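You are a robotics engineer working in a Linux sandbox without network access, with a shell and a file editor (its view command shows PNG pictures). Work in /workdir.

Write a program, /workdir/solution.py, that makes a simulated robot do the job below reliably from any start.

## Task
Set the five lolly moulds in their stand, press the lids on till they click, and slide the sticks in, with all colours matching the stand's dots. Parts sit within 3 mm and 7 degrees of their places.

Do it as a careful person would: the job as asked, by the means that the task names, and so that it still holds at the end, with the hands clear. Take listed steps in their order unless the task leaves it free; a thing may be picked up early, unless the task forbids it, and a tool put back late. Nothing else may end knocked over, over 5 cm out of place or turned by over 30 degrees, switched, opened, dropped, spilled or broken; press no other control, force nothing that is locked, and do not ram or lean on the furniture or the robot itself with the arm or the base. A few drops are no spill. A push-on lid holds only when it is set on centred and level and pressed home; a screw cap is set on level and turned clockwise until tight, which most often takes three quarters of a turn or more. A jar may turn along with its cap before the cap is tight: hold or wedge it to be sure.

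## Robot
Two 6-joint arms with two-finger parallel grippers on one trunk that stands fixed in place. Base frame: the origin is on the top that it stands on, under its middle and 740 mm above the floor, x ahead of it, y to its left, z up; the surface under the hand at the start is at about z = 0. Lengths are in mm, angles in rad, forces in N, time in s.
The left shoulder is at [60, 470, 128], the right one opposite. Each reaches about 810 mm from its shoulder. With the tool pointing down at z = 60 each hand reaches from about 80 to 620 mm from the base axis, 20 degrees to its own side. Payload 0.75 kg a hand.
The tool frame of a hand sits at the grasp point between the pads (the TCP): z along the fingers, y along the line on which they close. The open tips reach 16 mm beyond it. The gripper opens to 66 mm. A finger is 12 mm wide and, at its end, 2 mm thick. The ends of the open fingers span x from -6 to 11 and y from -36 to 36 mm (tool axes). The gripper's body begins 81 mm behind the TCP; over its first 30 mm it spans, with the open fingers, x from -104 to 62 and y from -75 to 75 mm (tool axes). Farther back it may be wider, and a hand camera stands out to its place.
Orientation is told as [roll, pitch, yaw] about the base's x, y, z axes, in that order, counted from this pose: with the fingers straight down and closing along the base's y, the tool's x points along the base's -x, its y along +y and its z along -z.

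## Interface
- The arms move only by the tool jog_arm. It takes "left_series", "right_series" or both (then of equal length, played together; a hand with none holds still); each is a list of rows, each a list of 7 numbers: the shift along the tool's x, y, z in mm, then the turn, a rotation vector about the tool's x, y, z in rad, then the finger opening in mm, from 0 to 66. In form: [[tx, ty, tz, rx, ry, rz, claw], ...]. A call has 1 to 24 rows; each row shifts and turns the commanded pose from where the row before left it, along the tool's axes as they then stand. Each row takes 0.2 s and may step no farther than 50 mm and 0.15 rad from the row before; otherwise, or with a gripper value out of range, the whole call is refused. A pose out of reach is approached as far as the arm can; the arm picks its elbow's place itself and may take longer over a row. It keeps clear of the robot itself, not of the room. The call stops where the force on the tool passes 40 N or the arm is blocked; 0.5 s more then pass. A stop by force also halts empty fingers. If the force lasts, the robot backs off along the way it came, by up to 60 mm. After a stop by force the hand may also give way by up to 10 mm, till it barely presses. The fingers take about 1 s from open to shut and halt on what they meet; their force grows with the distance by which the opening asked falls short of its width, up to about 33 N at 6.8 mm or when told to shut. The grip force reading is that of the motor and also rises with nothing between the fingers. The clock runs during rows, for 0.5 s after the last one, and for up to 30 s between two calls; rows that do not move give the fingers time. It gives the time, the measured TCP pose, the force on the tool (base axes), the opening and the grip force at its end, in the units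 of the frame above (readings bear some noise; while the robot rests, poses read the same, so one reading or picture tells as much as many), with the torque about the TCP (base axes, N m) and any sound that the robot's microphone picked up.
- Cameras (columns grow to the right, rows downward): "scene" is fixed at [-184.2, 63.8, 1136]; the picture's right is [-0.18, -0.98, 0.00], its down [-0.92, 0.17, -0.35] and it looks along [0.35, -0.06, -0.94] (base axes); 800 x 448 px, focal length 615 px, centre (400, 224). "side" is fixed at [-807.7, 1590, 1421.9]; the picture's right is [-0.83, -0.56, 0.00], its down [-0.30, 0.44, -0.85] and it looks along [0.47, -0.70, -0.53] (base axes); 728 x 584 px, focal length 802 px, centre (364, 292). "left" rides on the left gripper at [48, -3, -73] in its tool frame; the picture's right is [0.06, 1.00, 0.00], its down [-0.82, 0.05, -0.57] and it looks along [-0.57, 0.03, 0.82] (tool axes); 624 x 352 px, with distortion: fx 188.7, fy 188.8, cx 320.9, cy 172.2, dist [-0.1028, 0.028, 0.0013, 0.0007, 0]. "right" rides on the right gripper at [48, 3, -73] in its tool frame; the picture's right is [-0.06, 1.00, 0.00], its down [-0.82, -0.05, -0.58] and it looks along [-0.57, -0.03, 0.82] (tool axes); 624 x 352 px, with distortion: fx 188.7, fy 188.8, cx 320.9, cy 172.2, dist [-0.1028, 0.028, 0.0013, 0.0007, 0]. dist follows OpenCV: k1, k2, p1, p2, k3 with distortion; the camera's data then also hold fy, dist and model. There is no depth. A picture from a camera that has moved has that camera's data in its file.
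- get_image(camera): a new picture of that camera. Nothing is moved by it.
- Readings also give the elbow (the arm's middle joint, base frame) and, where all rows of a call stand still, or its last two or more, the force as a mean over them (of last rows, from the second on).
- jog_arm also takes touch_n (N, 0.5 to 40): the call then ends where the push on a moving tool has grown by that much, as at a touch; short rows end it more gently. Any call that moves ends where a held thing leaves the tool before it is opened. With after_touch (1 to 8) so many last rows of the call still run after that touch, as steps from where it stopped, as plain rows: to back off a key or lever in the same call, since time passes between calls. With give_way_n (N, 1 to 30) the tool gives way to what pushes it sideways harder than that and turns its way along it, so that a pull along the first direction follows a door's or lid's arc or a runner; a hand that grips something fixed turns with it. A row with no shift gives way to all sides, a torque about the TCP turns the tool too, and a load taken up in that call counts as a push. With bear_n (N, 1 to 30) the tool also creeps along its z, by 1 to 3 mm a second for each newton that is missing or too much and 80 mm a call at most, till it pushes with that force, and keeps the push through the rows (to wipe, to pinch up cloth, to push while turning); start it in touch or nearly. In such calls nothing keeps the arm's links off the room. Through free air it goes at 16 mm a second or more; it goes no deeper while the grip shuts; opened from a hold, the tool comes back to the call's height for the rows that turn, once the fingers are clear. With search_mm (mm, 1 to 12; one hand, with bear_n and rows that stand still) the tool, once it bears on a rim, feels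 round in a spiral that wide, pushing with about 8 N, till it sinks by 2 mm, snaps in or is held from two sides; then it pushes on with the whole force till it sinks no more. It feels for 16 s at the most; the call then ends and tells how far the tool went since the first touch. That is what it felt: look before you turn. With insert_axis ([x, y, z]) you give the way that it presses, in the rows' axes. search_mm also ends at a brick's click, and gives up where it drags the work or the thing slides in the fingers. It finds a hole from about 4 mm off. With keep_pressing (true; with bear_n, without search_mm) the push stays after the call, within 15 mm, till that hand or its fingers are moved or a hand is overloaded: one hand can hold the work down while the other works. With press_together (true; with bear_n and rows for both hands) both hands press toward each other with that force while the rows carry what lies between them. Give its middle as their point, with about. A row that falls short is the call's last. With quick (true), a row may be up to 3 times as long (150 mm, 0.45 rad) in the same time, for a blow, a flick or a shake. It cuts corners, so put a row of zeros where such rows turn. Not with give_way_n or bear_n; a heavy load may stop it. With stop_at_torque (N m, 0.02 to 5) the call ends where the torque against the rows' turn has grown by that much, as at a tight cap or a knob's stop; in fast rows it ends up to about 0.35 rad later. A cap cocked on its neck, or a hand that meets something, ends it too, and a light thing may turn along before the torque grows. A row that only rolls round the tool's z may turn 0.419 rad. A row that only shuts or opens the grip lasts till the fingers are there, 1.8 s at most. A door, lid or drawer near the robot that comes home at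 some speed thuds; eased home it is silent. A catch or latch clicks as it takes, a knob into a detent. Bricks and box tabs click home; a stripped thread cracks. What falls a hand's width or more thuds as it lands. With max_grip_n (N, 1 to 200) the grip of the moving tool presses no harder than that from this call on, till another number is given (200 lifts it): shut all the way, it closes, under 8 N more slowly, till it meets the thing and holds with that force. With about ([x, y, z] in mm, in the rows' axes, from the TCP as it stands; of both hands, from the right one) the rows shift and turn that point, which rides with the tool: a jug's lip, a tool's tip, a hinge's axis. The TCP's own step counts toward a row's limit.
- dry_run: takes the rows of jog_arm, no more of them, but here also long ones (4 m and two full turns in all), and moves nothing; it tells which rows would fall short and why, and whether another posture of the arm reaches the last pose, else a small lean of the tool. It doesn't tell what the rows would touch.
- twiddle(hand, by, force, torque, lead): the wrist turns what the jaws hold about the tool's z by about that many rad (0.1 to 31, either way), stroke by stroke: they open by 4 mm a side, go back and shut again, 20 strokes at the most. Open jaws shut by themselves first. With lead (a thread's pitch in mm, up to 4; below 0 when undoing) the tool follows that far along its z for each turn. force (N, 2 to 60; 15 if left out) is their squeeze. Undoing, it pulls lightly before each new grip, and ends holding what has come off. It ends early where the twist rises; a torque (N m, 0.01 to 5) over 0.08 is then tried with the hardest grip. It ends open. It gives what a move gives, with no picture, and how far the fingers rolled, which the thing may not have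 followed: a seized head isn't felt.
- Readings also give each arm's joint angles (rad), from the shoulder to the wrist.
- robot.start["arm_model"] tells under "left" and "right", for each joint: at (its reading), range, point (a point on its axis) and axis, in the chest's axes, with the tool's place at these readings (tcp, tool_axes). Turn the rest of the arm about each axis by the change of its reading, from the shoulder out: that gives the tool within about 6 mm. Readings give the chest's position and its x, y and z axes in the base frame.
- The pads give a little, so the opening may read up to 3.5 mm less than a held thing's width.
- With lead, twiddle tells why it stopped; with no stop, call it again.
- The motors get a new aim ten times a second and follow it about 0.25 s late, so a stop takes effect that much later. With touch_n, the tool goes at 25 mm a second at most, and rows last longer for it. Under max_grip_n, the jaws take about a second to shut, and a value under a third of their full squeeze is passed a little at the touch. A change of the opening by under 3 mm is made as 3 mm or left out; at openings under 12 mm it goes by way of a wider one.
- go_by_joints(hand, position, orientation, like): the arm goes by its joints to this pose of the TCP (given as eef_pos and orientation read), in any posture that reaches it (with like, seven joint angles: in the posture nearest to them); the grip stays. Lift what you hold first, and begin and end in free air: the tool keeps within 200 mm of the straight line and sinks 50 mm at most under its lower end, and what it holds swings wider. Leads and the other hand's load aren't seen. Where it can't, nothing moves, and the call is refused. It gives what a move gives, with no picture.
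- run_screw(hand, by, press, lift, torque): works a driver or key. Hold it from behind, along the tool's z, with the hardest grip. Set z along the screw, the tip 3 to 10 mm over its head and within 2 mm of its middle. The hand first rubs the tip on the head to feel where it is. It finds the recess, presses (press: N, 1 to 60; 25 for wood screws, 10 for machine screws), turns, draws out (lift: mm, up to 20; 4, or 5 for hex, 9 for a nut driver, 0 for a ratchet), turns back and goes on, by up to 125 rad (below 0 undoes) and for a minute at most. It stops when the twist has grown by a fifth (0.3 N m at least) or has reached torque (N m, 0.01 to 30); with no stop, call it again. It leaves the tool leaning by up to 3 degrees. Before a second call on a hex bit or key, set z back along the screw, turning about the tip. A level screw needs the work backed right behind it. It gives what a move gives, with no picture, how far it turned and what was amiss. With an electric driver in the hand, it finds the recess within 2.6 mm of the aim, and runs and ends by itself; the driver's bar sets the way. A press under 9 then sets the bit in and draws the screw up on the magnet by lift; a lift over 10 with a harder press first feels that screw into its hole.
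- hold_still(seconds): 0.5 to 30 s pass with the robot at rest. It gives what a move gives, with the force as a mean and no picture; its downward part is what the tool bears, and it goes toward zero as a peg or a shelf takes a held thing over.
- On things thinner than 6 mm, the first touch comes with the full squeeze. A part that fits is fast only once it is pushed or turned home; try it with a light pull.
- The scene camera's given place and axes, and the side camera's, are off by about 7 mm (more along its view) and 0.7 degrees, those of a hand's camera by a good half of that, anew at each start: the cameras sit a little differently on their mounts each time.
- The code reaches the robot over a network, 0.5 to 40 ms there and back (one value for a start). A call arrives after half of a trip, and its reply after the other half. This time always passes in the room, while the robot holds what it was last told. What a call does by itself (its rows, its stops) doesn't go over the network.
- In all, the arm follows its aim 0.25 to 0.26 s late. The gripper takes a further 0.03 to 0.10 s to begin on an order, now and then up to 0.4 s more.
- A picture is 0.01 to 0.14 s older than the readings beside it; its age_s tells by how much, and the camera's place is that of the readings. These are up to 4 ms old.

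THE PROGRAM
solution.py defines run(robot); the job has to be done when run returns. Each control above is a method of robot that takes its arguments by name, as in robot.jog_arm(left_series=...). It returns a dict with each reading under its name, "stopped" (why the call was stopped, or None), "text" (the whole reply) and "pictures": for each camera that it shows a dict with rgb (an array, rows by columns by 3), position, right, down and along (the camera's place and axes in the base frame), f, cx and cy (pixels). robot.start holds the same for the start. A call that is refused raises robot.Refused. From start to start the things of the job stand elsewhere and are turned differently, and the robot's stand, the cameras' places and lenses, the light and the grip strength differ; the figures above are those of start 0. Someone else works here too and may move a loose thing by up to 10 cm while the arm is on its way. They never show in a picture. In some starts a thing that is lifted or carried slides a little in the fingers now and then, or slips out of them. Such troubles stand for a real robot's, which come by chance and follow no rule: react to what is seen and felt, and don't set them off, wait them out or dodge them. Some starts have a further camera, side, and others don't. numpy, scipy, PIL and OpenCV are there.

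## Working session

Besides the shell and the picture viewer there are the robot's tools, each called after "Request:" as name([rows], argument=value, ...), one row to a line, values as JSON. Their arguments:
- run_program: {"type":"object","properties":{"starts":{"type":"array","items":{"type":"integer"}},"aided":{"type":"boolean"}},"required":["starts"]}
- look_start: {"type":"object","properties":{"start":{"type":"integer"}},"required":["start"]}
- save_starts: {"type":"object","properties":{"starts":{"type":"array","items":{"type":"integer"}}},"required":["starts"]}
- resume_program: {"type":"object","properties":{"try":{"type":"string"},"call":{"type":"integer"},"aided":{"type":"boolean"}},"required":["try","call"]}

Start 0 reads:
clock: 0.0
left_eef_pos: [394.6, 471.2, 228.6]
left_orientation: [0.0, 0.019, 0.0]
left_wrist_force: [-1.0, -0.5, -0.6]
left_moment: [-0.01, -0.04, 0.03]
left_width: 66.0
left_grip_force: 0.1
left_joint angles: [-0.003, -0.068, 0.0, 1.649, 0.0, 1.581, -0.005]
left_elbow: [99.1, 469.9, 431.0]
right_eef_pos: [344.6, -358.1, 236.5]
right_orientation: [-0.004, 0.017, 0.005]
right_wrist_force: [-0.1, 1.4, 1.0]
right_moment: [0.0, 0.01, -0.01]
right_width: 66.0
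right_grip_force: 0.1
right_joint angles: [0.372, -0.166, 0.0, 1.728, 0.003, 1.597, 0.367]
right_elbow: [69.0, -467.1, 434.2]
chest position: [0.1, -0.0, 127.9]
chest axes: [[1.0, 0.0004, 0.0], [-0.0004, 1.0, 0.0], [0.0, 0.0, 1.0]]
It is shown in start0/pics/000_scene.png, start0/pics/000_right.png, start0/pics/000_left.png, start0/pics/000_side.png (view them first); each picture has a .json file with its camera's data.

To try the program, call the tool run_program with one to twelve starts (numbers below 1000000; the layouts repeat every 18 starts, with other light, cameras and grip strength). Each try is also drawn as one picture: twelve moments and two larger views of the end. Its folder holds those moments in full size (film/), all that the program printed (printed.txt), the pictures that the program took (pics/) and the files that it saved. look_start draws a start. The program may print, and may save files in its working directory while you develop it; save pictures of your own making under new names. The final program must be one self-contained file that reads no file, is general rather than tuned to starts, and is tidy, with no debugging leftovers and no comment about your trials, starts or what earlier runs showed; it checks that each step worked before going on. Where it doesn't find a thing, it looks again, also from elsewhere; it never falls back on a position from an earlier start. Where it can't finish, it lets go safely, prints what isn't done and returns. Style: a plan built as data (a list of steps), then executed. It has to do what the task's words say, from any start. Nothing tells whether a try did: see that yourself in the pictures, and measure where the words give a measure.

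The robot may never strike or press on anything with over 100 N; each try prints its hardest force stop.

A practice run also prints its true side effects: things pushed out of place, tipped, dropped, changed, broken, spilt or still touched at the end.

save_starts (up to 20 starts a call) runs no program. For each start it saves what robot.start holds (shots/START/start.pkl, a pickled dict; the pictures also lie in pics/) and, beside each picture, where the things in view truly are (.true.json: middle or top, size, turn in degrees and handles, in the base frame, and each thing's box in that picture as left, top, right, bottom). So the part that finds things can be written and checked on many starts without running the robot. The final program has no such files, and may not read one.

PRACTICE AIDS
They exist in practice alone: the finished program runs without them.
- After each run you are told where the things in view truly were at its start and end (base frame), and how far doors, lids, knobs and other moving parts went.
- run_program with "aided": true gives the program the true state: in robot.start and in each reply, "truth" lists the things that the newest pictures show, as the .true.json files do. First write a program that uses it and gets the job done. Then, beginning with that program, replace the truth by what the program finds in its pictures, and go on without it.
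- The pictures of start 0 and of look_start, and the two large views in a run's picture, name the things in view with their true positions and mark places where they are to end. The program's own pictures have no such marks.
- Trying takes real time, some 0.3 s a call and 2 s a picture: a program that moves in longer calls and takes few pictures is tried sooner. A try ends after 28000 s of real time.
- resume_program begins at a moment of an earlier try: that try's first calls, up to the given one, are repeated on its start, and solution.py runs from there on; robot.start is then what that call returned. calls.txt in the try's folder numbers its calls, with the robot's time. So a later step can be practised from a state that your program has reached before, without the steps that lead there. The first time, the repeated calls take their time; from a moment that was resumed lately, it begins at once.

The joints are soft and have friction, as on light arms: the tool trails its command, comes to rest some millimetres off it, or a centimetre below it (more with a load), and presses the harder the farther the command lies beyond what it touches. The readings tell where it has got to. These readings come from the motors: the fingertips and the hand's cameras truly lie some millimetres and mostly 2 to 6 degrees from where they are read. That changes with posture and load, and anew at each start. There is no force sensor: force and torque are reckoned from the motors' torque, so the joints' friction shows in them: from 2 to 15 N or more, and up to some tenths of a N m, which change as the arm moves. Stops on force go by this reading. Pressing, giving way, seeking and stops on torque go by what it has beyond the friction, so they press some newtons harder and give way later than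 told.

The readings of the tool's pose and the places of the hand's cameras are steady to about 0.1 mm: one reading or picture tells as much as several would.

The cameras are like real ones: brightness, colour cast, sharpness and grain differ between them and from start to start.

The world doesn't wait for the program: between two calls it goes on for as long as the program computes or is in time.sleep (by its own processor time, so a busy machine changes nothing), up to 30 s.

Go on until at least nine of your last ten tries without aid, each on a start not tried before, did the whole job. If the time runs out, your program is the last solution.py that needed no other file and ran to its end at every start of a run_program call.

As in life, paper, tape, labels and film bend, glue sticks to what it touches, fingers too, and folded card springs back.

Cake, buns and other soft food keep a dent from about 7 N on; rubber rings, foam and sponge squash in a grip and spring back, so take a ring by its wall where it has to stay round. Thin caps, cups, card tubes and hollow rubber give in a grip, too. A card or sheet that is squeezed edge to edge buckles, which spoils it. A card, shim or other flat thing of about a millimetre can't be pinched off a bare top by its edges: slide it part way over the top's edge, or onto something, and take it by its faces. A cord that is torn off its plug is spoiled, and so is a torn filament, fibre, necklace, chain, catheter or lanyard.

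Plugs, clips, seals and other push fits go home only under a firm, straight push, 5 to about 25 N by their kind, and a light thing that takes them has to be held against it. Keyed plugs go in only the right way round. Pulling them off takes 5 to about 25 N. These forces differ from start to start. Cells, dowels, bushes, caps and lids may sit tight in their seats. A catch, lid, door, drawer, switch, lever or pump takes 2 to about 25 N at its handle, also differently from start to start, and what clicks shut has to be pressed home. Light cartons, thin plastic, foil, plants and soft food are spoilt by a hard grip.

```bash
cd /workdir; ls -laR . | head -50; cat start0/pics/*.json | head -150; nproc; free -g; python3 -V
```

```text
.:
total 16
drwxr-xr-x  4 agent agent 4096 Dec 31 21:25 .
drwxr-xr-x 22 root  root  4096 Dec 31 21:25 ..
drwxr-xr-x  2 agent agent 4096 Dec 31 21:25 pics
drwxr-xr-x  3 agent agent 4096 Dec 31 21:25 start0

./pics:
total 8
drwxr-xr-x 2 agent agent 4096 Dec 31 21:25 .
drwxr-xr-x 4 agent agent 4096 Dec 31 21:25 ..

./start0:
total 12
drwxr-xr-x 3 agent agent 4096 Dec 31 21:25 .
drwxr-xr-x 4 agent agent 4096 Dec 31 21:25 ..
drwxr-xr-x 2 agent agent 4096 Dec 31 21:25 pics

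./start0/pics:
total 1748
drwxr-xr-x 2 agent agent   4096 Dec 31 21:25 .
drwxr-xr-x 3 agent agent   4096 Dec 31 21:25 ..
-rw-r--r-- 1 agent agent    272 Jan  1  1970 000_left.json
-rw-r--r-- 1 agent agent 293900 Jan  1  1970 000_left.png
-rw-r--r-- 1 agent agent    272 Jan  1  1970 000_right.json
-rw-r--r-- 1 agent agent 330001 Jan  1  1970 000_right.png
-rw-r--r-- 1 agent agent    197 Jan  1  1970 000_scene.json
-rw-r--r-- 1 agent agent 533941 Jan  1  1970 000_scene.png
-rw-r--r-- 1 agent agent    196 Jan  1  1970 000_side.json
-rw-r--r-- 1 agent agent 598974 Jan  1  1970 000_side.png
{"position": [348.3, 467.6, 303.8], "right": [-0.0602, 0.9982, 0.0003], "down": [0.8279, 0.0498, 0.5586], "along": [0.5575, 0.0339, -0.8295], "f": 188.7, "cx": 320.9, "cy": 172.2, "fy": 188.8, "dist": [-0.1028, 0.028, 0.0013, 0.0007, 0], "model": "radial", "age_s": 0.123}{"position": [298.0, -356.0, 310.6], "right": [0.0535, 0.9986, -0.004], "down": [0.827, -0.0419, 0.5606], "along": [0.5597, -0.0333, -0.828], "f": 188.7, "cx": 320.9, "cy": 172.2, "fy": 188.8, "dist": [-0.1028, 0.028, 0.0013, 0.0007, 0], "model": "radial", "age_s": 0.105}{"position": [-184.2, 63.8, 1136.0], "right": [-0.1766, -0.9843, 0.0], "down": [-0.9208, 0.1652, -0.3534], "along": [0.3478, -0.0624, -0.9355], "f": 615.4, "cx": 400.0, "cy": 224.0, "age_s": 0.096}{"position": [-807.7, 1590.0, 1421.9], "right": [-0.8291, -0.559, 0.0], "down": [-0.296, 0.439, -0.8483], "along": [0.4742, -0.7034, -0.5295], "f": 802.3, "cx": 364.0, "cy": 292.0, "age_s": 0.102}2
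               total        used        free      shared  buff/cache   available
Mem:               3           0           3           0           0           3
Swap:              0           0           0
Python 3.13.15
```

View /workdir/start0/pics/000_scene.png

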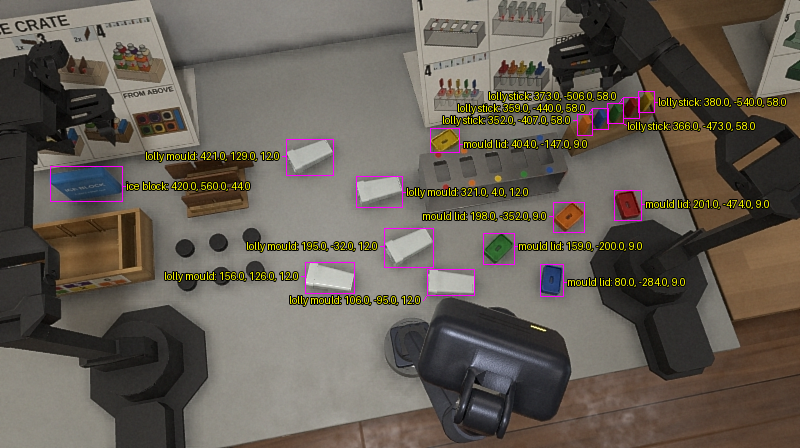

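View /workdir/start0/pics/000_right.png

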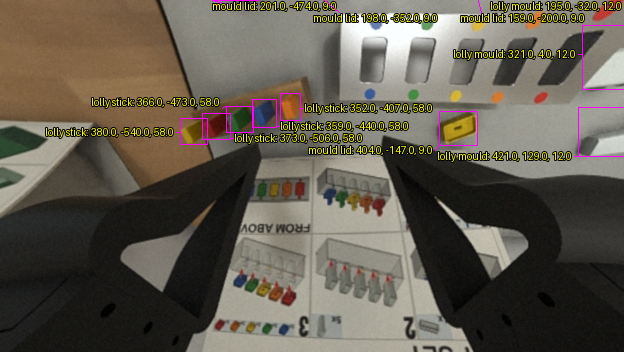

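View /workdir/start0/pics/000_left.png

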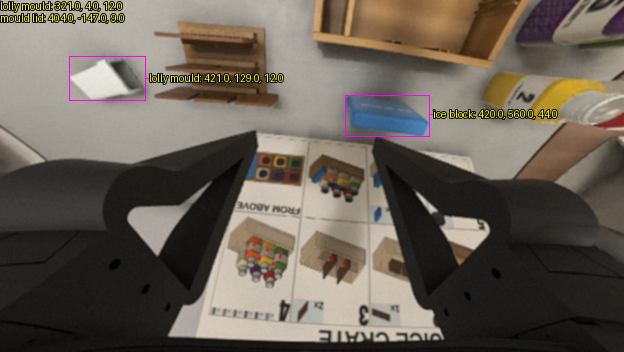

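View /workdir/start0/pics/000_side.png

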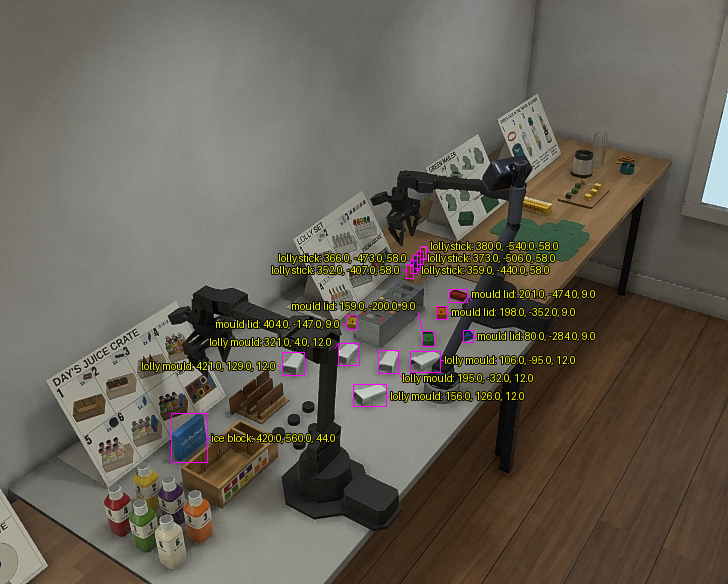

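Request:
save_starts(starts=[0,1,2,3,4,5,6,7,8,9,10,11,12,13,14,15,16,17])

```text
shots/0: start.pkl, pics/000_scene.true.json, pics/000_right.true.json, pics/000_left.true.json, pics/000_side.true.json
shots/1: start.pkl, pics/000_scene.true.json, pics/000_right.true.json, pics/000_left.true.json, pics/000_side.true.json
shots/2: start.pkl, pics/000_scene.true.json, pics/000_right.true.json, pics/000_left.true.json, pics/000_side.true.json
shots/3: start.pkl, pics/000_scene.true.json, pics/000_right.true.json, pics/000_left.true.json, pics/000_side.true.json
shots/4: start.pkl, pics/000_scene.true.json, pics/000_right.true.json, pics/000_left.true.json, pics/000_side.true.json
shots/5: start.pkl, pics/000_scene.true.json, pics/000_right.true.json, pics/000_left.true.json, pics/000_side.true.json
shots/6: start.pkl, pics/000_scene.true.json, pics/000_right.true.json, pics/000_left.true.json, pics/000_side.true.json
shots/7: start.pkl, pics/000_scene.true.json, pics/000_right.true.json, pics/000_left.true.json, pics/000_side.true.json
shots/8: start.pkl, pics/000_scene.true.json, pics/000_right.true.json, pics/000_left.true.json, pics/000_side.true.json
shots/9: start.pkl, pics/000_scene.true.json, pics/000_right.true.json, pics/000_left.true.json, pics/000_side.true.json
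shots/10: start.pkl, pics/000_scene.true.json, pics/000_right.true.json, pics/000_left.true.json, pics/000_side.true.json
shots/11: start.pkl, pics/000_scene.true.json, pics/000_right.true.json, pics/000_left.true.json, pics/000_side.true.json
shots/12: start.pkl, pics/000_scene.true.json, pics/000_right.true.json, pics/000_left.true.json, pics/000_side.true.json
shots/13: start.pkl, pics/000_scene.true.json, pics/000_right.true.json, pics/000_left.true.json, pics/000_side.true.json
shots/14: start.pkl, pics/000_scene.true.json, pics/000_right.true.json, pics/000_left.true.json, pics/000_side.true.json
shots/15: start.pkl, pics/000_scene.true.json, pics/000_right.true.json, pics/000_left.true.json, pics/000_side.true.json
shots/16: start.pkl, pics/000_scene.true.json, pics/000_right.true.json, pics/000_left.true.json, pics/000_side.true.json
shots/17: start.pkl, pics/000_scene.true.json, pics/000_right.true.json, pics/000_left.true.json, pics/000_side.true.json
```

```bash
cd /workdir; ls -la shots/0 shots/0/pics; python3 -c "
import json
for c in ['scene','right','left','side']:
    d=json.load(open(f'shots/0/pics/000_{c}.true.json'))
    print(c, type(d))
    for t in (d if isinstance(d,list) else d.items()): print('  ',t)
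"; python3 -c "
import pickle
d=pickle.load(open('shots/0/start.pkl','rb'))
for k,v in d.items():
    if k=='pictures':
        for c,p in v.items(): print(c,{a:(b.shape if hasattr(b,'shape') and a=='rgb' else b) for a,b in p.items()})
    else: print(k,v)
"; pip list 2>/dev/null
```

```text
shots/0:
total 3600
drwxr-xr-x  3 agent agent    4096 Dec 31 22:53 .
drwxr-xr-x 20 agent agent    4096 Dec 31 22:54 ..
drwxr-xr-x  2 agent agent    4096 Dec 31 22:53 pics
-rw-r--r--  1 agent agent 3673770 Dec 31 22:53 start.pkl

shots/0/pics:
total 1780
drwxr-xr-x 2 agent agent   4096 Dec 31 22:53 .
drwxr-xr-x 3 agent agent   4096 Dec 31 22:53 ..
-rw-r--r-- 1 agent agent    272 Jan  1  1970 000_left.json
-rw-r--r-- 1 agent agent 301684 Jan  1  1970 000_left.png
-rw-r--r-- 1 agent agent   2342 Jan  1  1970 000_left.true.json
-rw-r--r-- 1 agent agent    272 Jan  1  1970 000_right.json
-rw-r--r-- 1 agent agent 328500 Jan  1  1970 000_right.png
-rw-r--r-- 1 agent agent   2568 Jan  1  1970 000_right.true.json
-rw-r--r-- 1 agent agent    197 Jan  1  1970 000_scene.json
-rw-r--r-- 1 agent agent 534877 Jan  1  1970 000_scene.png
-rw-r--r-- 1 agent agent   2686 Jan  1  1970 000_scene.true.json
-rw-r--r-- 1 agent agent    196 Jan  1  1970 000_side.json
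-rw-r--r-- 1 agent agent 607652 Jan  1  1970 000_side.png
-rw-r--r-- 1 agent agent   2689 Jan  1  1970 000_side.true.json
scene <class 'dict'>
   ('time_s', 0.0)
   ('things', [{'name': 'lolly mould', 'centre': [106.0, -95.0, 12.0], 'size': [28.0, 46.0, 85.0], 'yaw': 76.0, 'tilt': 86, 'foot_top_z': [-5.0, 29.0], 'box': [427, 269, 474, 295]}, {'name': 'lolly stick', 'centre': [373.0, -506.0, 58.0], 'size': [11.0, 21.0, 103.0], 'yaw': -78.0, 'tilt': 0, 'foot_top_z': [6.0, 109.0], 'box': [623, 97, 639, 118]}, {'name': 'lolly mould', 'centre': [195.0, -32.0, 12.0], 'size': [28.0, 46.0, 85.0], 'yaw': 108.0, 'tilt': 86, 'foot_top_z': [-5.0, 29.0], 'box': [384, 228, 433, 267]}, {'name': 'lolly stick', 'centre': [352.0, -407.0, 58.0], 'size': [11.0, 21.0, 103.0], 'yaw': -78.0, 'tilt': 0, 'foot_top_z': [6.0, 109.0], 'box': [577, 114, 592, 135]}, {'name': 'lolly mould', 'centre': [321.0, 4.0, 12.0], 'size': [28.0, 46.0, 85.0], 'yaw': 96.0, 'tilt': 86, 'foot_top_z': [-5.0, 29.0], 'box': [356, 176, 402, 207]}, {'name': 'lolly stick', 'centre': [380.0, -540.0, 58.0], 'size': [11.0, 21.0, 103.0], 'yaw': -78.0, 'tilt': 0, 'foot_top_z': [6.0, 109.0], 'box': [638, 91, 654, 112]}, {'name': 'lolly mould', 'centre': [156.0, 126.0, 12.0], 'size': [28.0, 46.0, 85.0], 'yaw': 69.0, 'tilt': 86, 'foot_top_z': [-5.0, 29.0], 'box': [305, 262, 354, 293]}, {'name': 'lolly stick', 'centre': [366.0, -473.0, 58.0], 'size': [11.0, 21.0, 103.0], 'yaw': -78.0, 'tilt': 0, 'foot_top_z': [6.0, 109.0], 'box': [607, 103, 623, 123]}, {'name': 'lolly mould', 'centre': [421.0, 129.0, 12.0], 'size': [28.0, 46.0, 85.0], 'yaw': 109.0, 'tilt': 86, 'foot_top_z': [-5.0, 29.0], 'box': [286, 139, 333, 175]}, {'name': 'lolly stick', 'centre': [359.0, -440.0, 58.0], 'size': [11.0, 21.0, 103.0], 'yaw': -78.0, 'tilt': 0, 'foot_top_z':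 [6.0, 109.0], 'box': [592, 108, 608, 129]}, {'name': 'mould lid', 'centre': [201.0, -474.0, 9.0], 'size': [34.0, 52.0, 17.0], 'yaw': -90.0, 'tilt': 0, 'foot_top_z': [0.0, 17.0], 'box': [614, 190, 641, 220]}, {'name': 'mould lid', 'centre': [198.0, -352.0, 9.0], 'size': [34.0, 52.0, 17.0], 'yaw': 31.0, 'tilt': 0, 'foot_top_z': [0.0, 17.0], 'box': [553, 202, 584, 232]}, {'name': 'mould lid', 'centre': [404.0, -147.0, 9.0], 'size': [34.0, 52.0, 17.0], 'yaw': -155.0, 'tilt': 0, 'foot_top_z': [0.0, 17.0], 'box': [430, 128, 459, 152]}, {'name': 'mould lid', 'centre': [159.0, -200.0, 9.0], 'size': [34.0, 52.0, 17.0], 'yaw': 34.0, 'tilt': 0, 'foot_top_z': [0.0, 17.0], 'box': [483, 233, 514, 264]}, {'name': 'mould lid', 'centre': [80.0, -284.0, 9.0], 'size': [34.0, 52.0, 17.0], 'yaw': 68.0, 'tilt': 0, 'foot_top_z': [0.0, 17.0], 'box': [540, 264, 563, 296]}, {'name': 'ice block', 'centre': [420.0, 560.0, 44.0], 'size': [100.0, 22.0, 88.0], 'yaw': -90.0, 'tilt': 0, 'foot_top_z': [0.0, 88.0], 'box': [50, 166, 122, 201]}])
right <class 'dict'>
   ('time_s', 0.0)
   ('things', [{'name': 'lolly mould', 'centre': [106.0, -95.0, 12.0], 'size': [28.0, 46.0, 85.0], 'yaw': 76.0, 'tilt': 86, 'foot_top_z': [-5.0, 29.0]}, {'name': 'lolly stick', 'centre': [373.0, -506.0, 58.0], 'size': [11.0, 21.0, 103.0], 'yaw': -78.0, 'tilt': 0, 'foot_top_z': [6.0, 109.0], 'box': [202, 113, 230, 139]}, {'name': 'lolly mould', 'centre': [195.0, -32.0, 12.0], 'size': [28.0, 46.0, 85.0], 'yaw': 108.0, 'tilt': 86, 'foot_top_z': [-5.0, 29.0], 'box': [601, -383, 1212, -36]}, {'name': 'lolly stick', 'centre': [352.0, -407.0, 58.0], 'size': [11.0, 21.0, 103.0], 'yaw': -78.0, 'tilt': 0, 'foot_top_z': [6.0, 109.0], 'box': [280, 93, 300, 120]}, {'name': 'lolly mould', 'centre': [321.0, 4.0, 12.0], 'size': [28.0, 46.0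, 85.0], 'yaw': 96.0, 'tilt': 86, 'foot_top_z': [-5.0, 29.0], 'box': [582, 25, 719, 89]}, {'name': 'lolly stick', 'centre': [380.0, -540.0, 58.0], 'size': [11.0, 21.0, 103.0], 'yaw': -78.0, 'tilt': 0, 'foot_top_z': [6.0, 109.0], 'box': [180, 118, 207, 144]}, {'name': 'lolly mould', 'centre': [156.0, 126.0, 12.0], 'size': [28.0, 46.0, 85.0], 'yaw': 69.0, 'tilt': 86, 'foot_top_z': [-5.0, 29.0]}, {'name': 'lolly stick', 'centre': [366.0, -473.0, 58.0], 'size': [11.0, 21.0, 103.0], 'yaw': -78.0, 'tilt': 0, 'foot_top_z': [6.0, 109.0], 'box': [226, 106, 253, 132]}, {'name': 'lolly mould', 'centre': [421.0, 129.0, 12.0], 'size': [28.0, 46.0, 85.0], 'yaw': 109.0, 'tilt': 86, 'foot_top_z': [-5.0, 29.0], 'box': [578, 107, 757, 156]}, {'name': 'lolly stick', 'centre': [359.0, -440.0, 58.0], 'size': [11.0, 21.0, 103.0], 'yaw': -78.0, 'tilt': 0, 'foot_top_z': [6.0, 109.0], 'box': [252, 99, 276, 127]}, {'name': 'mould lid', 'centre': [201.0, -474.0, 9.0], 'size': [34.0, 52.0, 17.0], 'yaw': -90.0, 'tilt': 0, 'foot_top_z': [0.0, 17.0], 'box': [212, -73, 258, 0]}, {'name': 'mould lid', 'centre': [198.0, -352.0, 9.0], 'size': [34.0, 52.0, 17.0], 'yaw': 31.0, 'tilt': 0, 'foot_top_z': [0.0, 17.0], 'box': [313, -84, 366, -9]}, {'name': 'mould lid', 'centre': [404.0, -147.0, 9.0], 'size': [34.0, 52.0, 17.0], 'yaw': -155.0, 'tilt': 0, 'foot_top_z': [0.0, 17.0], 'box': [439, 111, 477, 145]}, {'name': 'mould lid', 'centre': [159.0, -200.0, 9.0], 'size': [34.0, 52.0, 17.0], 'yaw': 34.0, 'tilt': 0, 'foot_top_z': [0.0, 17.0], 'box': [460, -98, 503, -64]}, {'name': 'mould lid', 'centre': [80.0, -284.0, 9.0], 'size': [34.0, 52.0, 17.0], 'yaw': 68.0, 'tilt': 0, 'foot_top_z': [0.0, 17.0]}, {'name': 'ice block', 'centre': [420.0, 560.0, 44.0], 'size': [100.0, 22.0, 88.0], 'yaw': -90.0, 'tilt': 0, 'foot_top_z':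 [0.0, 88.0]}])
left <class 'dict'>
   ('time_s', 0.0)
   ('things', [{'name': 'lolly mould', 'centre': [106.0, -95.0, 12.0], 'size': [28.0, 46.0, 85.0], 'yaw': 76.0, 'tilt': 86, 'foot_top_z': [-5.0, 29.0]}, {'name': 'lolly stick', 'centre': [373.0, -506.0, 58.0], 'size': [11.0, 21.0, 103.0], 'yaw': -78.0, 'tilt': 0, 'foot_top_z': [6.0, 109.0]}, {'name': 'lolly mould', 'centre': [195.0, -32.0, 12.0], 'size': [28.0, 46.0, 85.0], 'yaw': 108.0, 'tilt': 86, 'foot_top_z': [-5.0, 29.0]}, {'name': 'lolly stick', 'centre': [352.0, -407.0, 58.0], 'size': [11.0, 21.0, 103.0], 'yaw': -78.0, 'tilt': 0, 'foot_top_z': [6.0, 109.0]}, {'name': 'lolly mould', 'centre': [321.0, 4.0, 12.0], 'size': [28.0, 46.0, 85.0], 'yaw': 96.0, 'tilt': 86, 'foot_top_z': [-5.0, 29.0], 'box': [-677, -358, -42, -24]}, {'name': 'lolly stick', 'centre': [380.0, -540.0, 58.0], 'size': [11.0, 21.0, 103.0], 'yaw': -78.0, 'tilt': 0, 'foot_top_z': [6.0, 109.0]}, {'name': 'lolly mould', 'centre': [156.0, 126.0, 12.0], 'size': [28.0, 46.0, 85.0], 'yaw': 69.0, 'tilt': 86, 'foot_top_z': [-5.0, 29.0]}, {'name': 'lolly stick', 'centre': [366.0, -473.0, 58.0], 'size': [11.0, 21.0, 103.0], 'yaw': -78.0, 'tilt': 0, 'foot_top_z': [6.0, 109.0]}, {'name': 'lolly mould', 'centre': [421.0, 129.0, 12.0], 'size': [28.0, 46.0, 85.0], 'yaw': 109.0, 'tilt': 86, 'foot_top_z': [-5.0, 29.0], 'box': [69, 56, 145, 100]}, {'name': 'lolly stick', 'centre': [359.0, -440.0, 58.0], 'size': [11.0, 21.0, 103.0], 'yaw': -78.0, 'tilt': 0, 'foot_top_z': [6.0, 109.0]}, {'name': 'mould lid', 'centre': [201.0, -474.0, 9.0], 'size': [34.0, 52.0, 17.0], 'yaw': -90.0, 'tilt': 0, 'foot_top_z': [0.0, 17.0]}, {'name': 'mould lid', 'centre': [198.0, -352.0, 9.0], 'size': [34.0, 52.0, 17.0], 'yaw': 31.0, 'tilt': 0, 'foot_top_z': [0.0, 17.0]}, {'name': 'mould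 lid', 'centre': [404.0, -147.0, 9.0], 'size': [34.0, 52.0, 17.0], 'yaw': -155.0, 'tilt': 0, 'foot_top_z': [0.0, 17.0], 'box': [-649, -143, -204, 24]}, {'name': 'mould lid', 'centre': [159.0, -200.0, 9.0], 'size': [34.0, 52.0, 17.0], 'yaw': 34.0, 'tilt': 0, 'foot_top_z': [0.0, 17.0]}, {'name': 'mould lid', 'centre': [80.0, -284.0, 9.0], 'size': [34.0, 52.0, 17.0], 'yaw': 68.0, 'tilt': 0, 'foot_top_z': [0.0, 17.0]}, {'name': 'ice block', 'centre': [420.0, 560.0, 44.0], 'size': [100.0, 22.0, 88.0], 'yaw': -90.0, 'tilt': 0, 'foot_top_z': [0.0, 88.0], 'box': [345, 95, 429, 136]}])
side <class 'dict'>
   ('time_s', 0.0)
   ('things', [{'name': 'lolly mould', 'centre': [106.0, -95.0, 12.0], 'size': [28.0, 46.0, 85.0], 'yaw': 76.0, 'tilt': 86, 'foot_top_z': [-5.0, 29.0], 'box': [410, 351, 440, 372]}, {'name': 'lolly stick', 'centre': [373.0, -506.0, 58.0], 'size': [11.0, 21.0, 103.0], 'yaw': -78.0, 'tilt': 0, 'foot_top_z': [6.0, 109.0], 'box': [417, 251, 423, 264]}, {'name': 'lolly mould', 'centre': [195.0, -32.0, 12.0], 'size': [28.0, 46.0, 85.0], 'yaw': 108.0, 'tilt': 86, 'foot_top_z': [-5.0, 29.0], 'box': [378, 350, 398, 373]}, {'name': 'lolly stick', 'centre': [352.0, -407.0, 58.0], 'size': [11.0, 21.0, 103.0], 'yaw': -78.0, 'tilt': 0, 'foot_top_z': [6.0, 109.0], 'box': [406, 264, 413, 278]}, {'name': 'lolly mould', 'centre': [321.0, 4.0, 12.0], 'size': [28.0, 46.0, 85.0], 'yaw': 96.0, 'tilt': 86, 'foot_top_z': [-5.0, 29.0], 'box': [338, 343, 359, 365]}, {'name': 'lolly stick', 'centre': [380.0, -540.0, 58.0], 'size': [11.0, 21.0, 103.0], 'yaw': -78.0, 'tilt': 0, 'foot_top_z': [6.0, 109.0], 'box': [420, 246, 426, 259]}, {'name': 'lolly mould', 'centre': [156.0, 126.0, 12.0], 'size': [28.0, 46.0, 85.0], 'yaw': 69.0, 'tilt': 86, 'foot_top_z': [-5.0, 29.0], 'box': [353, 384, 386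, 406]}, {'name': 'lolly stick', 'centre': [366.0, -473.0, 58.0], 'size': [11.0, 21.0, 103.0], 'yaw': -78.0, 'tilt': 0, 'foot_top_z': [6.0, 109.0], 'box': [413, 255, 420, 268]}, {'name': 'lolly mould', 'centre': [421.0, 129.0, 12.0], 'size': [28.0, 46.0, 85.0], 'yaw': 109.0, 'tilt': 86, 'foot_top_z': [-5.0, 29.0], 'box': [282, 352, 304, 375]}, {'name': 'lolly stick', 'centre': [359.0, -440.0, 58.0], 'size': [11.0, 21.0, 103.0], 'yaw': -78.0, 'tilt': 0, 'foot_top_z': [6.0, 109.0], 'box': [410, 260, 417, 273]}, {'name': 'mould lid', 'centre': [201.0, -474.0, 9.0], 'size': [34.0, 52.0, 17.0], 'yaw': -90.0, 'tilt': 0, 'foot_top_z': [0.0, 17.0], 'box': [449, 289, 467, 302]}, {'name': 'mould lid', 'centre': [198.0, -352.0, 9.0], 'size': [34.0, 52.0, 17.0], 'yaw': 31.0, 'tilt': 0, 'foot_top_z': [0.0, 17.0], 'box': [436, 306, 447, 319]}, {'name': 'mould lid', 'centre': [404.0, -147.0, 9.0], 'size': [34.0, 52.0, 17.0], 'yaw': -155.0, 'tilt': 0, 'foot_top_z': [0.0, 17.0], 'box': [346, 315, 357, 329]}, {'name': 'mould lid', 'centre': [159.0, -200.0, 9.0], 'size': [34.0, 52.0, 17.0], 'yaw': 34.0, 'tilt': 0, 'foot_top_z': [0.0, 17.0], 'box': [422, 331, 434, 346]}, {'name': 'mould lid', 'centre': [80.0, -284.0, 9.0], 'size': [34.0, 52.0, 17.0], 'yaw': 68.0, 'tilt': 0, 'foot_top_z': [0.0, 17.0], 'box': [463, 330, 473, 342]}, {'name': 'ice block', 'centre': [420.0, 560.0, 44.0], 'size': [100.0, 22.0, 88.0], 'yaw': -90.0, 'tilt': 0, 'foot_top_z': [0.0, 88.0], 'box': [171, 413, 207, 462]}])
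stopped None
text clock: 0.0
left_eef_pos: [394.6, 471.2, 228.6]
left_orientation: [0.0, 0.019, 0.0]
left_wrist_force: [-1.0, -0.5, -0.6]
left_moment: [-0.01, -0.04, 0.03]
left_width: 66.0
left_grip_force: 0.1
left_joint angles: [-0.003, -0.068, 0.0, 1.649, 0.0, 1.581, -0.005]
left_elbow: [99.1, 469.9, 431.0]
right_eef_pos: [344.6, -358.1, 236.5]
right_orientation: [-0.004, 0.017, 0.005]
right_wrist_force: [-0.1, 1.4, 1.0]
right_moment: [0.0, 0.01, -0.01]
right_width: 66.0
right_grip_force: 0.1
right_joint angles: [0.372, -0.166, 0.0, 1.728, 0.003, 1.597, 0.367]
right_elbow: [69.0, -467.1, 434.2]
chest position: [0.1, -0.0, 127.9]
chest axes: [[1.0, 0.0004, 0.0], [-0.0004, 1.0, 0.0], [0.0, 0.0, 1.0]]
clock 0.0
left_eef_pos [394.6, 471.2, 228.6]
left_orientation [0.0, 0.019, 0.0]
left_wrist_force [-1.0, -0.5, -0.6]
left_moment [-0.01, -0.04, 0.03]
left_width 66.0
left_grip_force 0.1
left_joint angles [-0.003, -0.068, 0.0, 1.649, 0.0, 1.581, -0.005]
left_elbow [99.1, 469.9, 431.0]
right_eef_pos [344.6, -358.1, 236.5]
right_orientation [-0.004, 0.017, 0.005]
right_wrist_force [-0.1, 1.4, 1.0]
right_moment [0.0, 0.01, -0.01]
right_width 66.0
right_grip_force 0.1
right_joint angles [0.372, -0.166, 0.0, 1.728, 0.003, 1.597, 0.367]
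right_elbow [69.0, -467.1, 434.2]
chest position [0.1, -0.0, 127.9]
chest axes [[1.0, 0.0004, 0.0], [-0.0004, 1.0, 0.0], [0.0, 0.0, 1.0]]
scene {'position': array([-184.2,   63.8, 1136. ]), 'right': array([-0.1766, -0.9843,  0.    ]), 'down': array([-0.9208,  0.1652, -0.3534]), 'along': array([ 0.3478, -0.0624, -0.9355]), 'f': 615.4, 'cx': 400.0, 'cy': 224.0, 'age_s': 0.096, 'rgb': (448, 800, 3)}
right {'position': array([ 298. , -356. ,  310.6]), 'right': array([ 0.0535,  0.9986, -0.004 ]), 'down': array([ 0.827 , -0.0419,  0.5606]), 'along': array([ 0.5597, -0.0333, -0.828 ]), 'f': 188.7, 'cx': 320.9, 'cy': 172.2, 'fy': 188.8, 'dist': array([-0.1028,  0.028 ,  0.0013,  0.0007,  0.    ]), 'model': 'radial', 'age_s': 0.105, 'rgb': (352, 624, 3)}
left {'position': array([348.3, 467.6, 303.8]), 'right': array([-6.020e-02,  9.982e-01,  3.000e-04]), 'down': array([0.8279, 0.0498, 0.5586]), 'along': array([ 0.5575,  0.0339, -0.8295]), 'f': 188.7, 'cx': 320.9, 'cy': 172.2, 'fy': 188.8, 'dist': array([-0.1028,  0.028 ,  0.0013,  0.0007,  0.    ]), 'model': 'radial', 'age_s': 0.123, 'rgb': (352, 624, 3)}
side {'position': array([-807.7, 1590. , 1421.9]), 'right': array([-0.8291, -0.559 ,  0.    ]), 'down': array([-0.296 ,  0.439 , -0.8483]), 'along': array([ 0.4742, -0.7034, -0.5295]), 'f': 802.3, 'cx': 364.0, 'cy': 292.0, 'age_s': 0.102, 'rgb': (584, 728, 3)}
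arm_model {'left': {'at': [-0.00332, -0.06842, 0.0, 1.64916, 0.00052, 1.58109, -0.00541], 'range': [[-3.05433, 3.05433], [-1.81514, 1.22173], [0.0, 0.0], [0.03491, 3.10669], [-3.05433, 3.05433], [-1.8326, 2.19911], [-3.05433, 3.05433]], 'point': [[60.0, 470.0, -48.0], [60.0, 470.0, 0.0], [60.0, 470.0, 0.0], [98.9, 470.1, 303.4], [298.9, 470.8, 301.4], [398.9, 471.1, 300.4], [396.8, 471.1, 195.7]], 'axis': [[0.0, 0.0, -1.0], [-0.0034, 1.0, 0.0], [0.0, 0.0, 0.0], [-0.0034, 1.0, 0.0], [-0.9999, -0.0034, 0.0099], [-0.0034, 1.0, -0.0005], [0.0202, 0.0006, 0.9998]], 'slides': [False, False, False, False, False, False, False], 'tcp': [394.9, 471.0, 100.7], 'tool_axes': [[-0.9998, 0.0012, 0.0194], [0.0012, 1.0, -0.0006], [-0.0194, -0.0006, -0.9998]]}, 'right': {'at': [0.37176, -0.16598, 0.0, 1.72823, 0.00384, 1.59715, 0.36634], 'range': [[-3.05433, 3.05433], [-1.81514, 1.22173], [0.0, 0.0], [0.03491, 3.10669], [-3.05433, 3.05433], [-1.8326, 2.19911], [-3.05433, 3.05433]], 'point': [[60.0, -470.0, -48.0], [60.0, -470.0, 0.0], [60.0, -470.0, 0.0], [68.5, -466.7, 305.8], [254.9, -394.0, 307.5], [348.0, -357.7, 308.3], [346.2, -358.0, 203.6]], 'axis': [[0.0, 0.0, 1.0], [-0.3633, 0.9317, 0.0], [0.0, 0.0, 0.0], [-0.3633, 0.9317, 0.0], [0.9316, 0.3633, 0.0086], [-0.3633, 0.9317, 0.0038], [-0.0178, -0.0029, -0.9998]], 'slides': [False, False, False, False, False, False, False], 'tcp': [344.5, -358.3, 108.6], 'tool_axes': [[-0.9998, -0.0048, 0.0171], [-0.0048, 1.0, -0.0028], [-0.017, -0.0029, -0.9999]]}}
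```

```bash
cd /workdir; python3 -c "
import numpy, scipy, cv2, PIL; print(numpy.__version__, scipy.__version__, cv2.__version__, PIL.__version__)
try:
    import matplotlib; print(matplotlib.__version__)
except Exception as e: print(e)
try:
    import numba; print(numba.__version__)
except Exception as e: print(e)
"; which gcc g++ cc; mkdir -p dev v; cat > dev/mont.py <<'E'
import sys, cv2, numpy as np
def montage(ims, cols, out=None):
    h=max(i.shape[0] for i in ims); w=max(i.shape[1] for i in ims)
    rows=(len(ims)+cols-1)//cols
    M=np.zeros((rows*h,cols*w,3),np.uint8)
    for k,i in enumerate(ims):
        if i.ndim==2: i=cv2.cvtColor(i,cv2.COLOR_GRAY2BGR)
        M[k//cols*h:k//cols*h+i.shape[0],k%cols*w:k%cols*w+i.shape[1]]=i
    if out: cv2.imwrite(out,M)
    return M
E
python3 -c "
import sys; sys.path.insert(0,'dev')
from mont import *
for a in range(3):
    ims=[]
    for s in range(a*6,a*6+6):
        i=cv2.imread(f'shots/{s}/pics/000_scene.png'); cv2.putText(i,str(s),(10,440),0,1,(0,255,255),2); ims.append(i)
    montage(ims,2,f'v/scenes{a}.png')
"
```

```text
2.3.5 1.16.1 4.12.0 12.3.0
No module named 'matplotlib'
No module named 'numba'which: no gcc in (/usr/local/sbin:/usr/local/bin:/usr/sbin:/usr/bin:/sbin:/bin)
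which: no g++ in (/usr/local/sbin:/usr/local/bin:/usr/sbin:/usr/bin:/sbin:/bin)
which: no cc in (/usr/local/sbin:/usr/local/bin:/usr/sbin:/usr/bin:/sbin:/bin)
```

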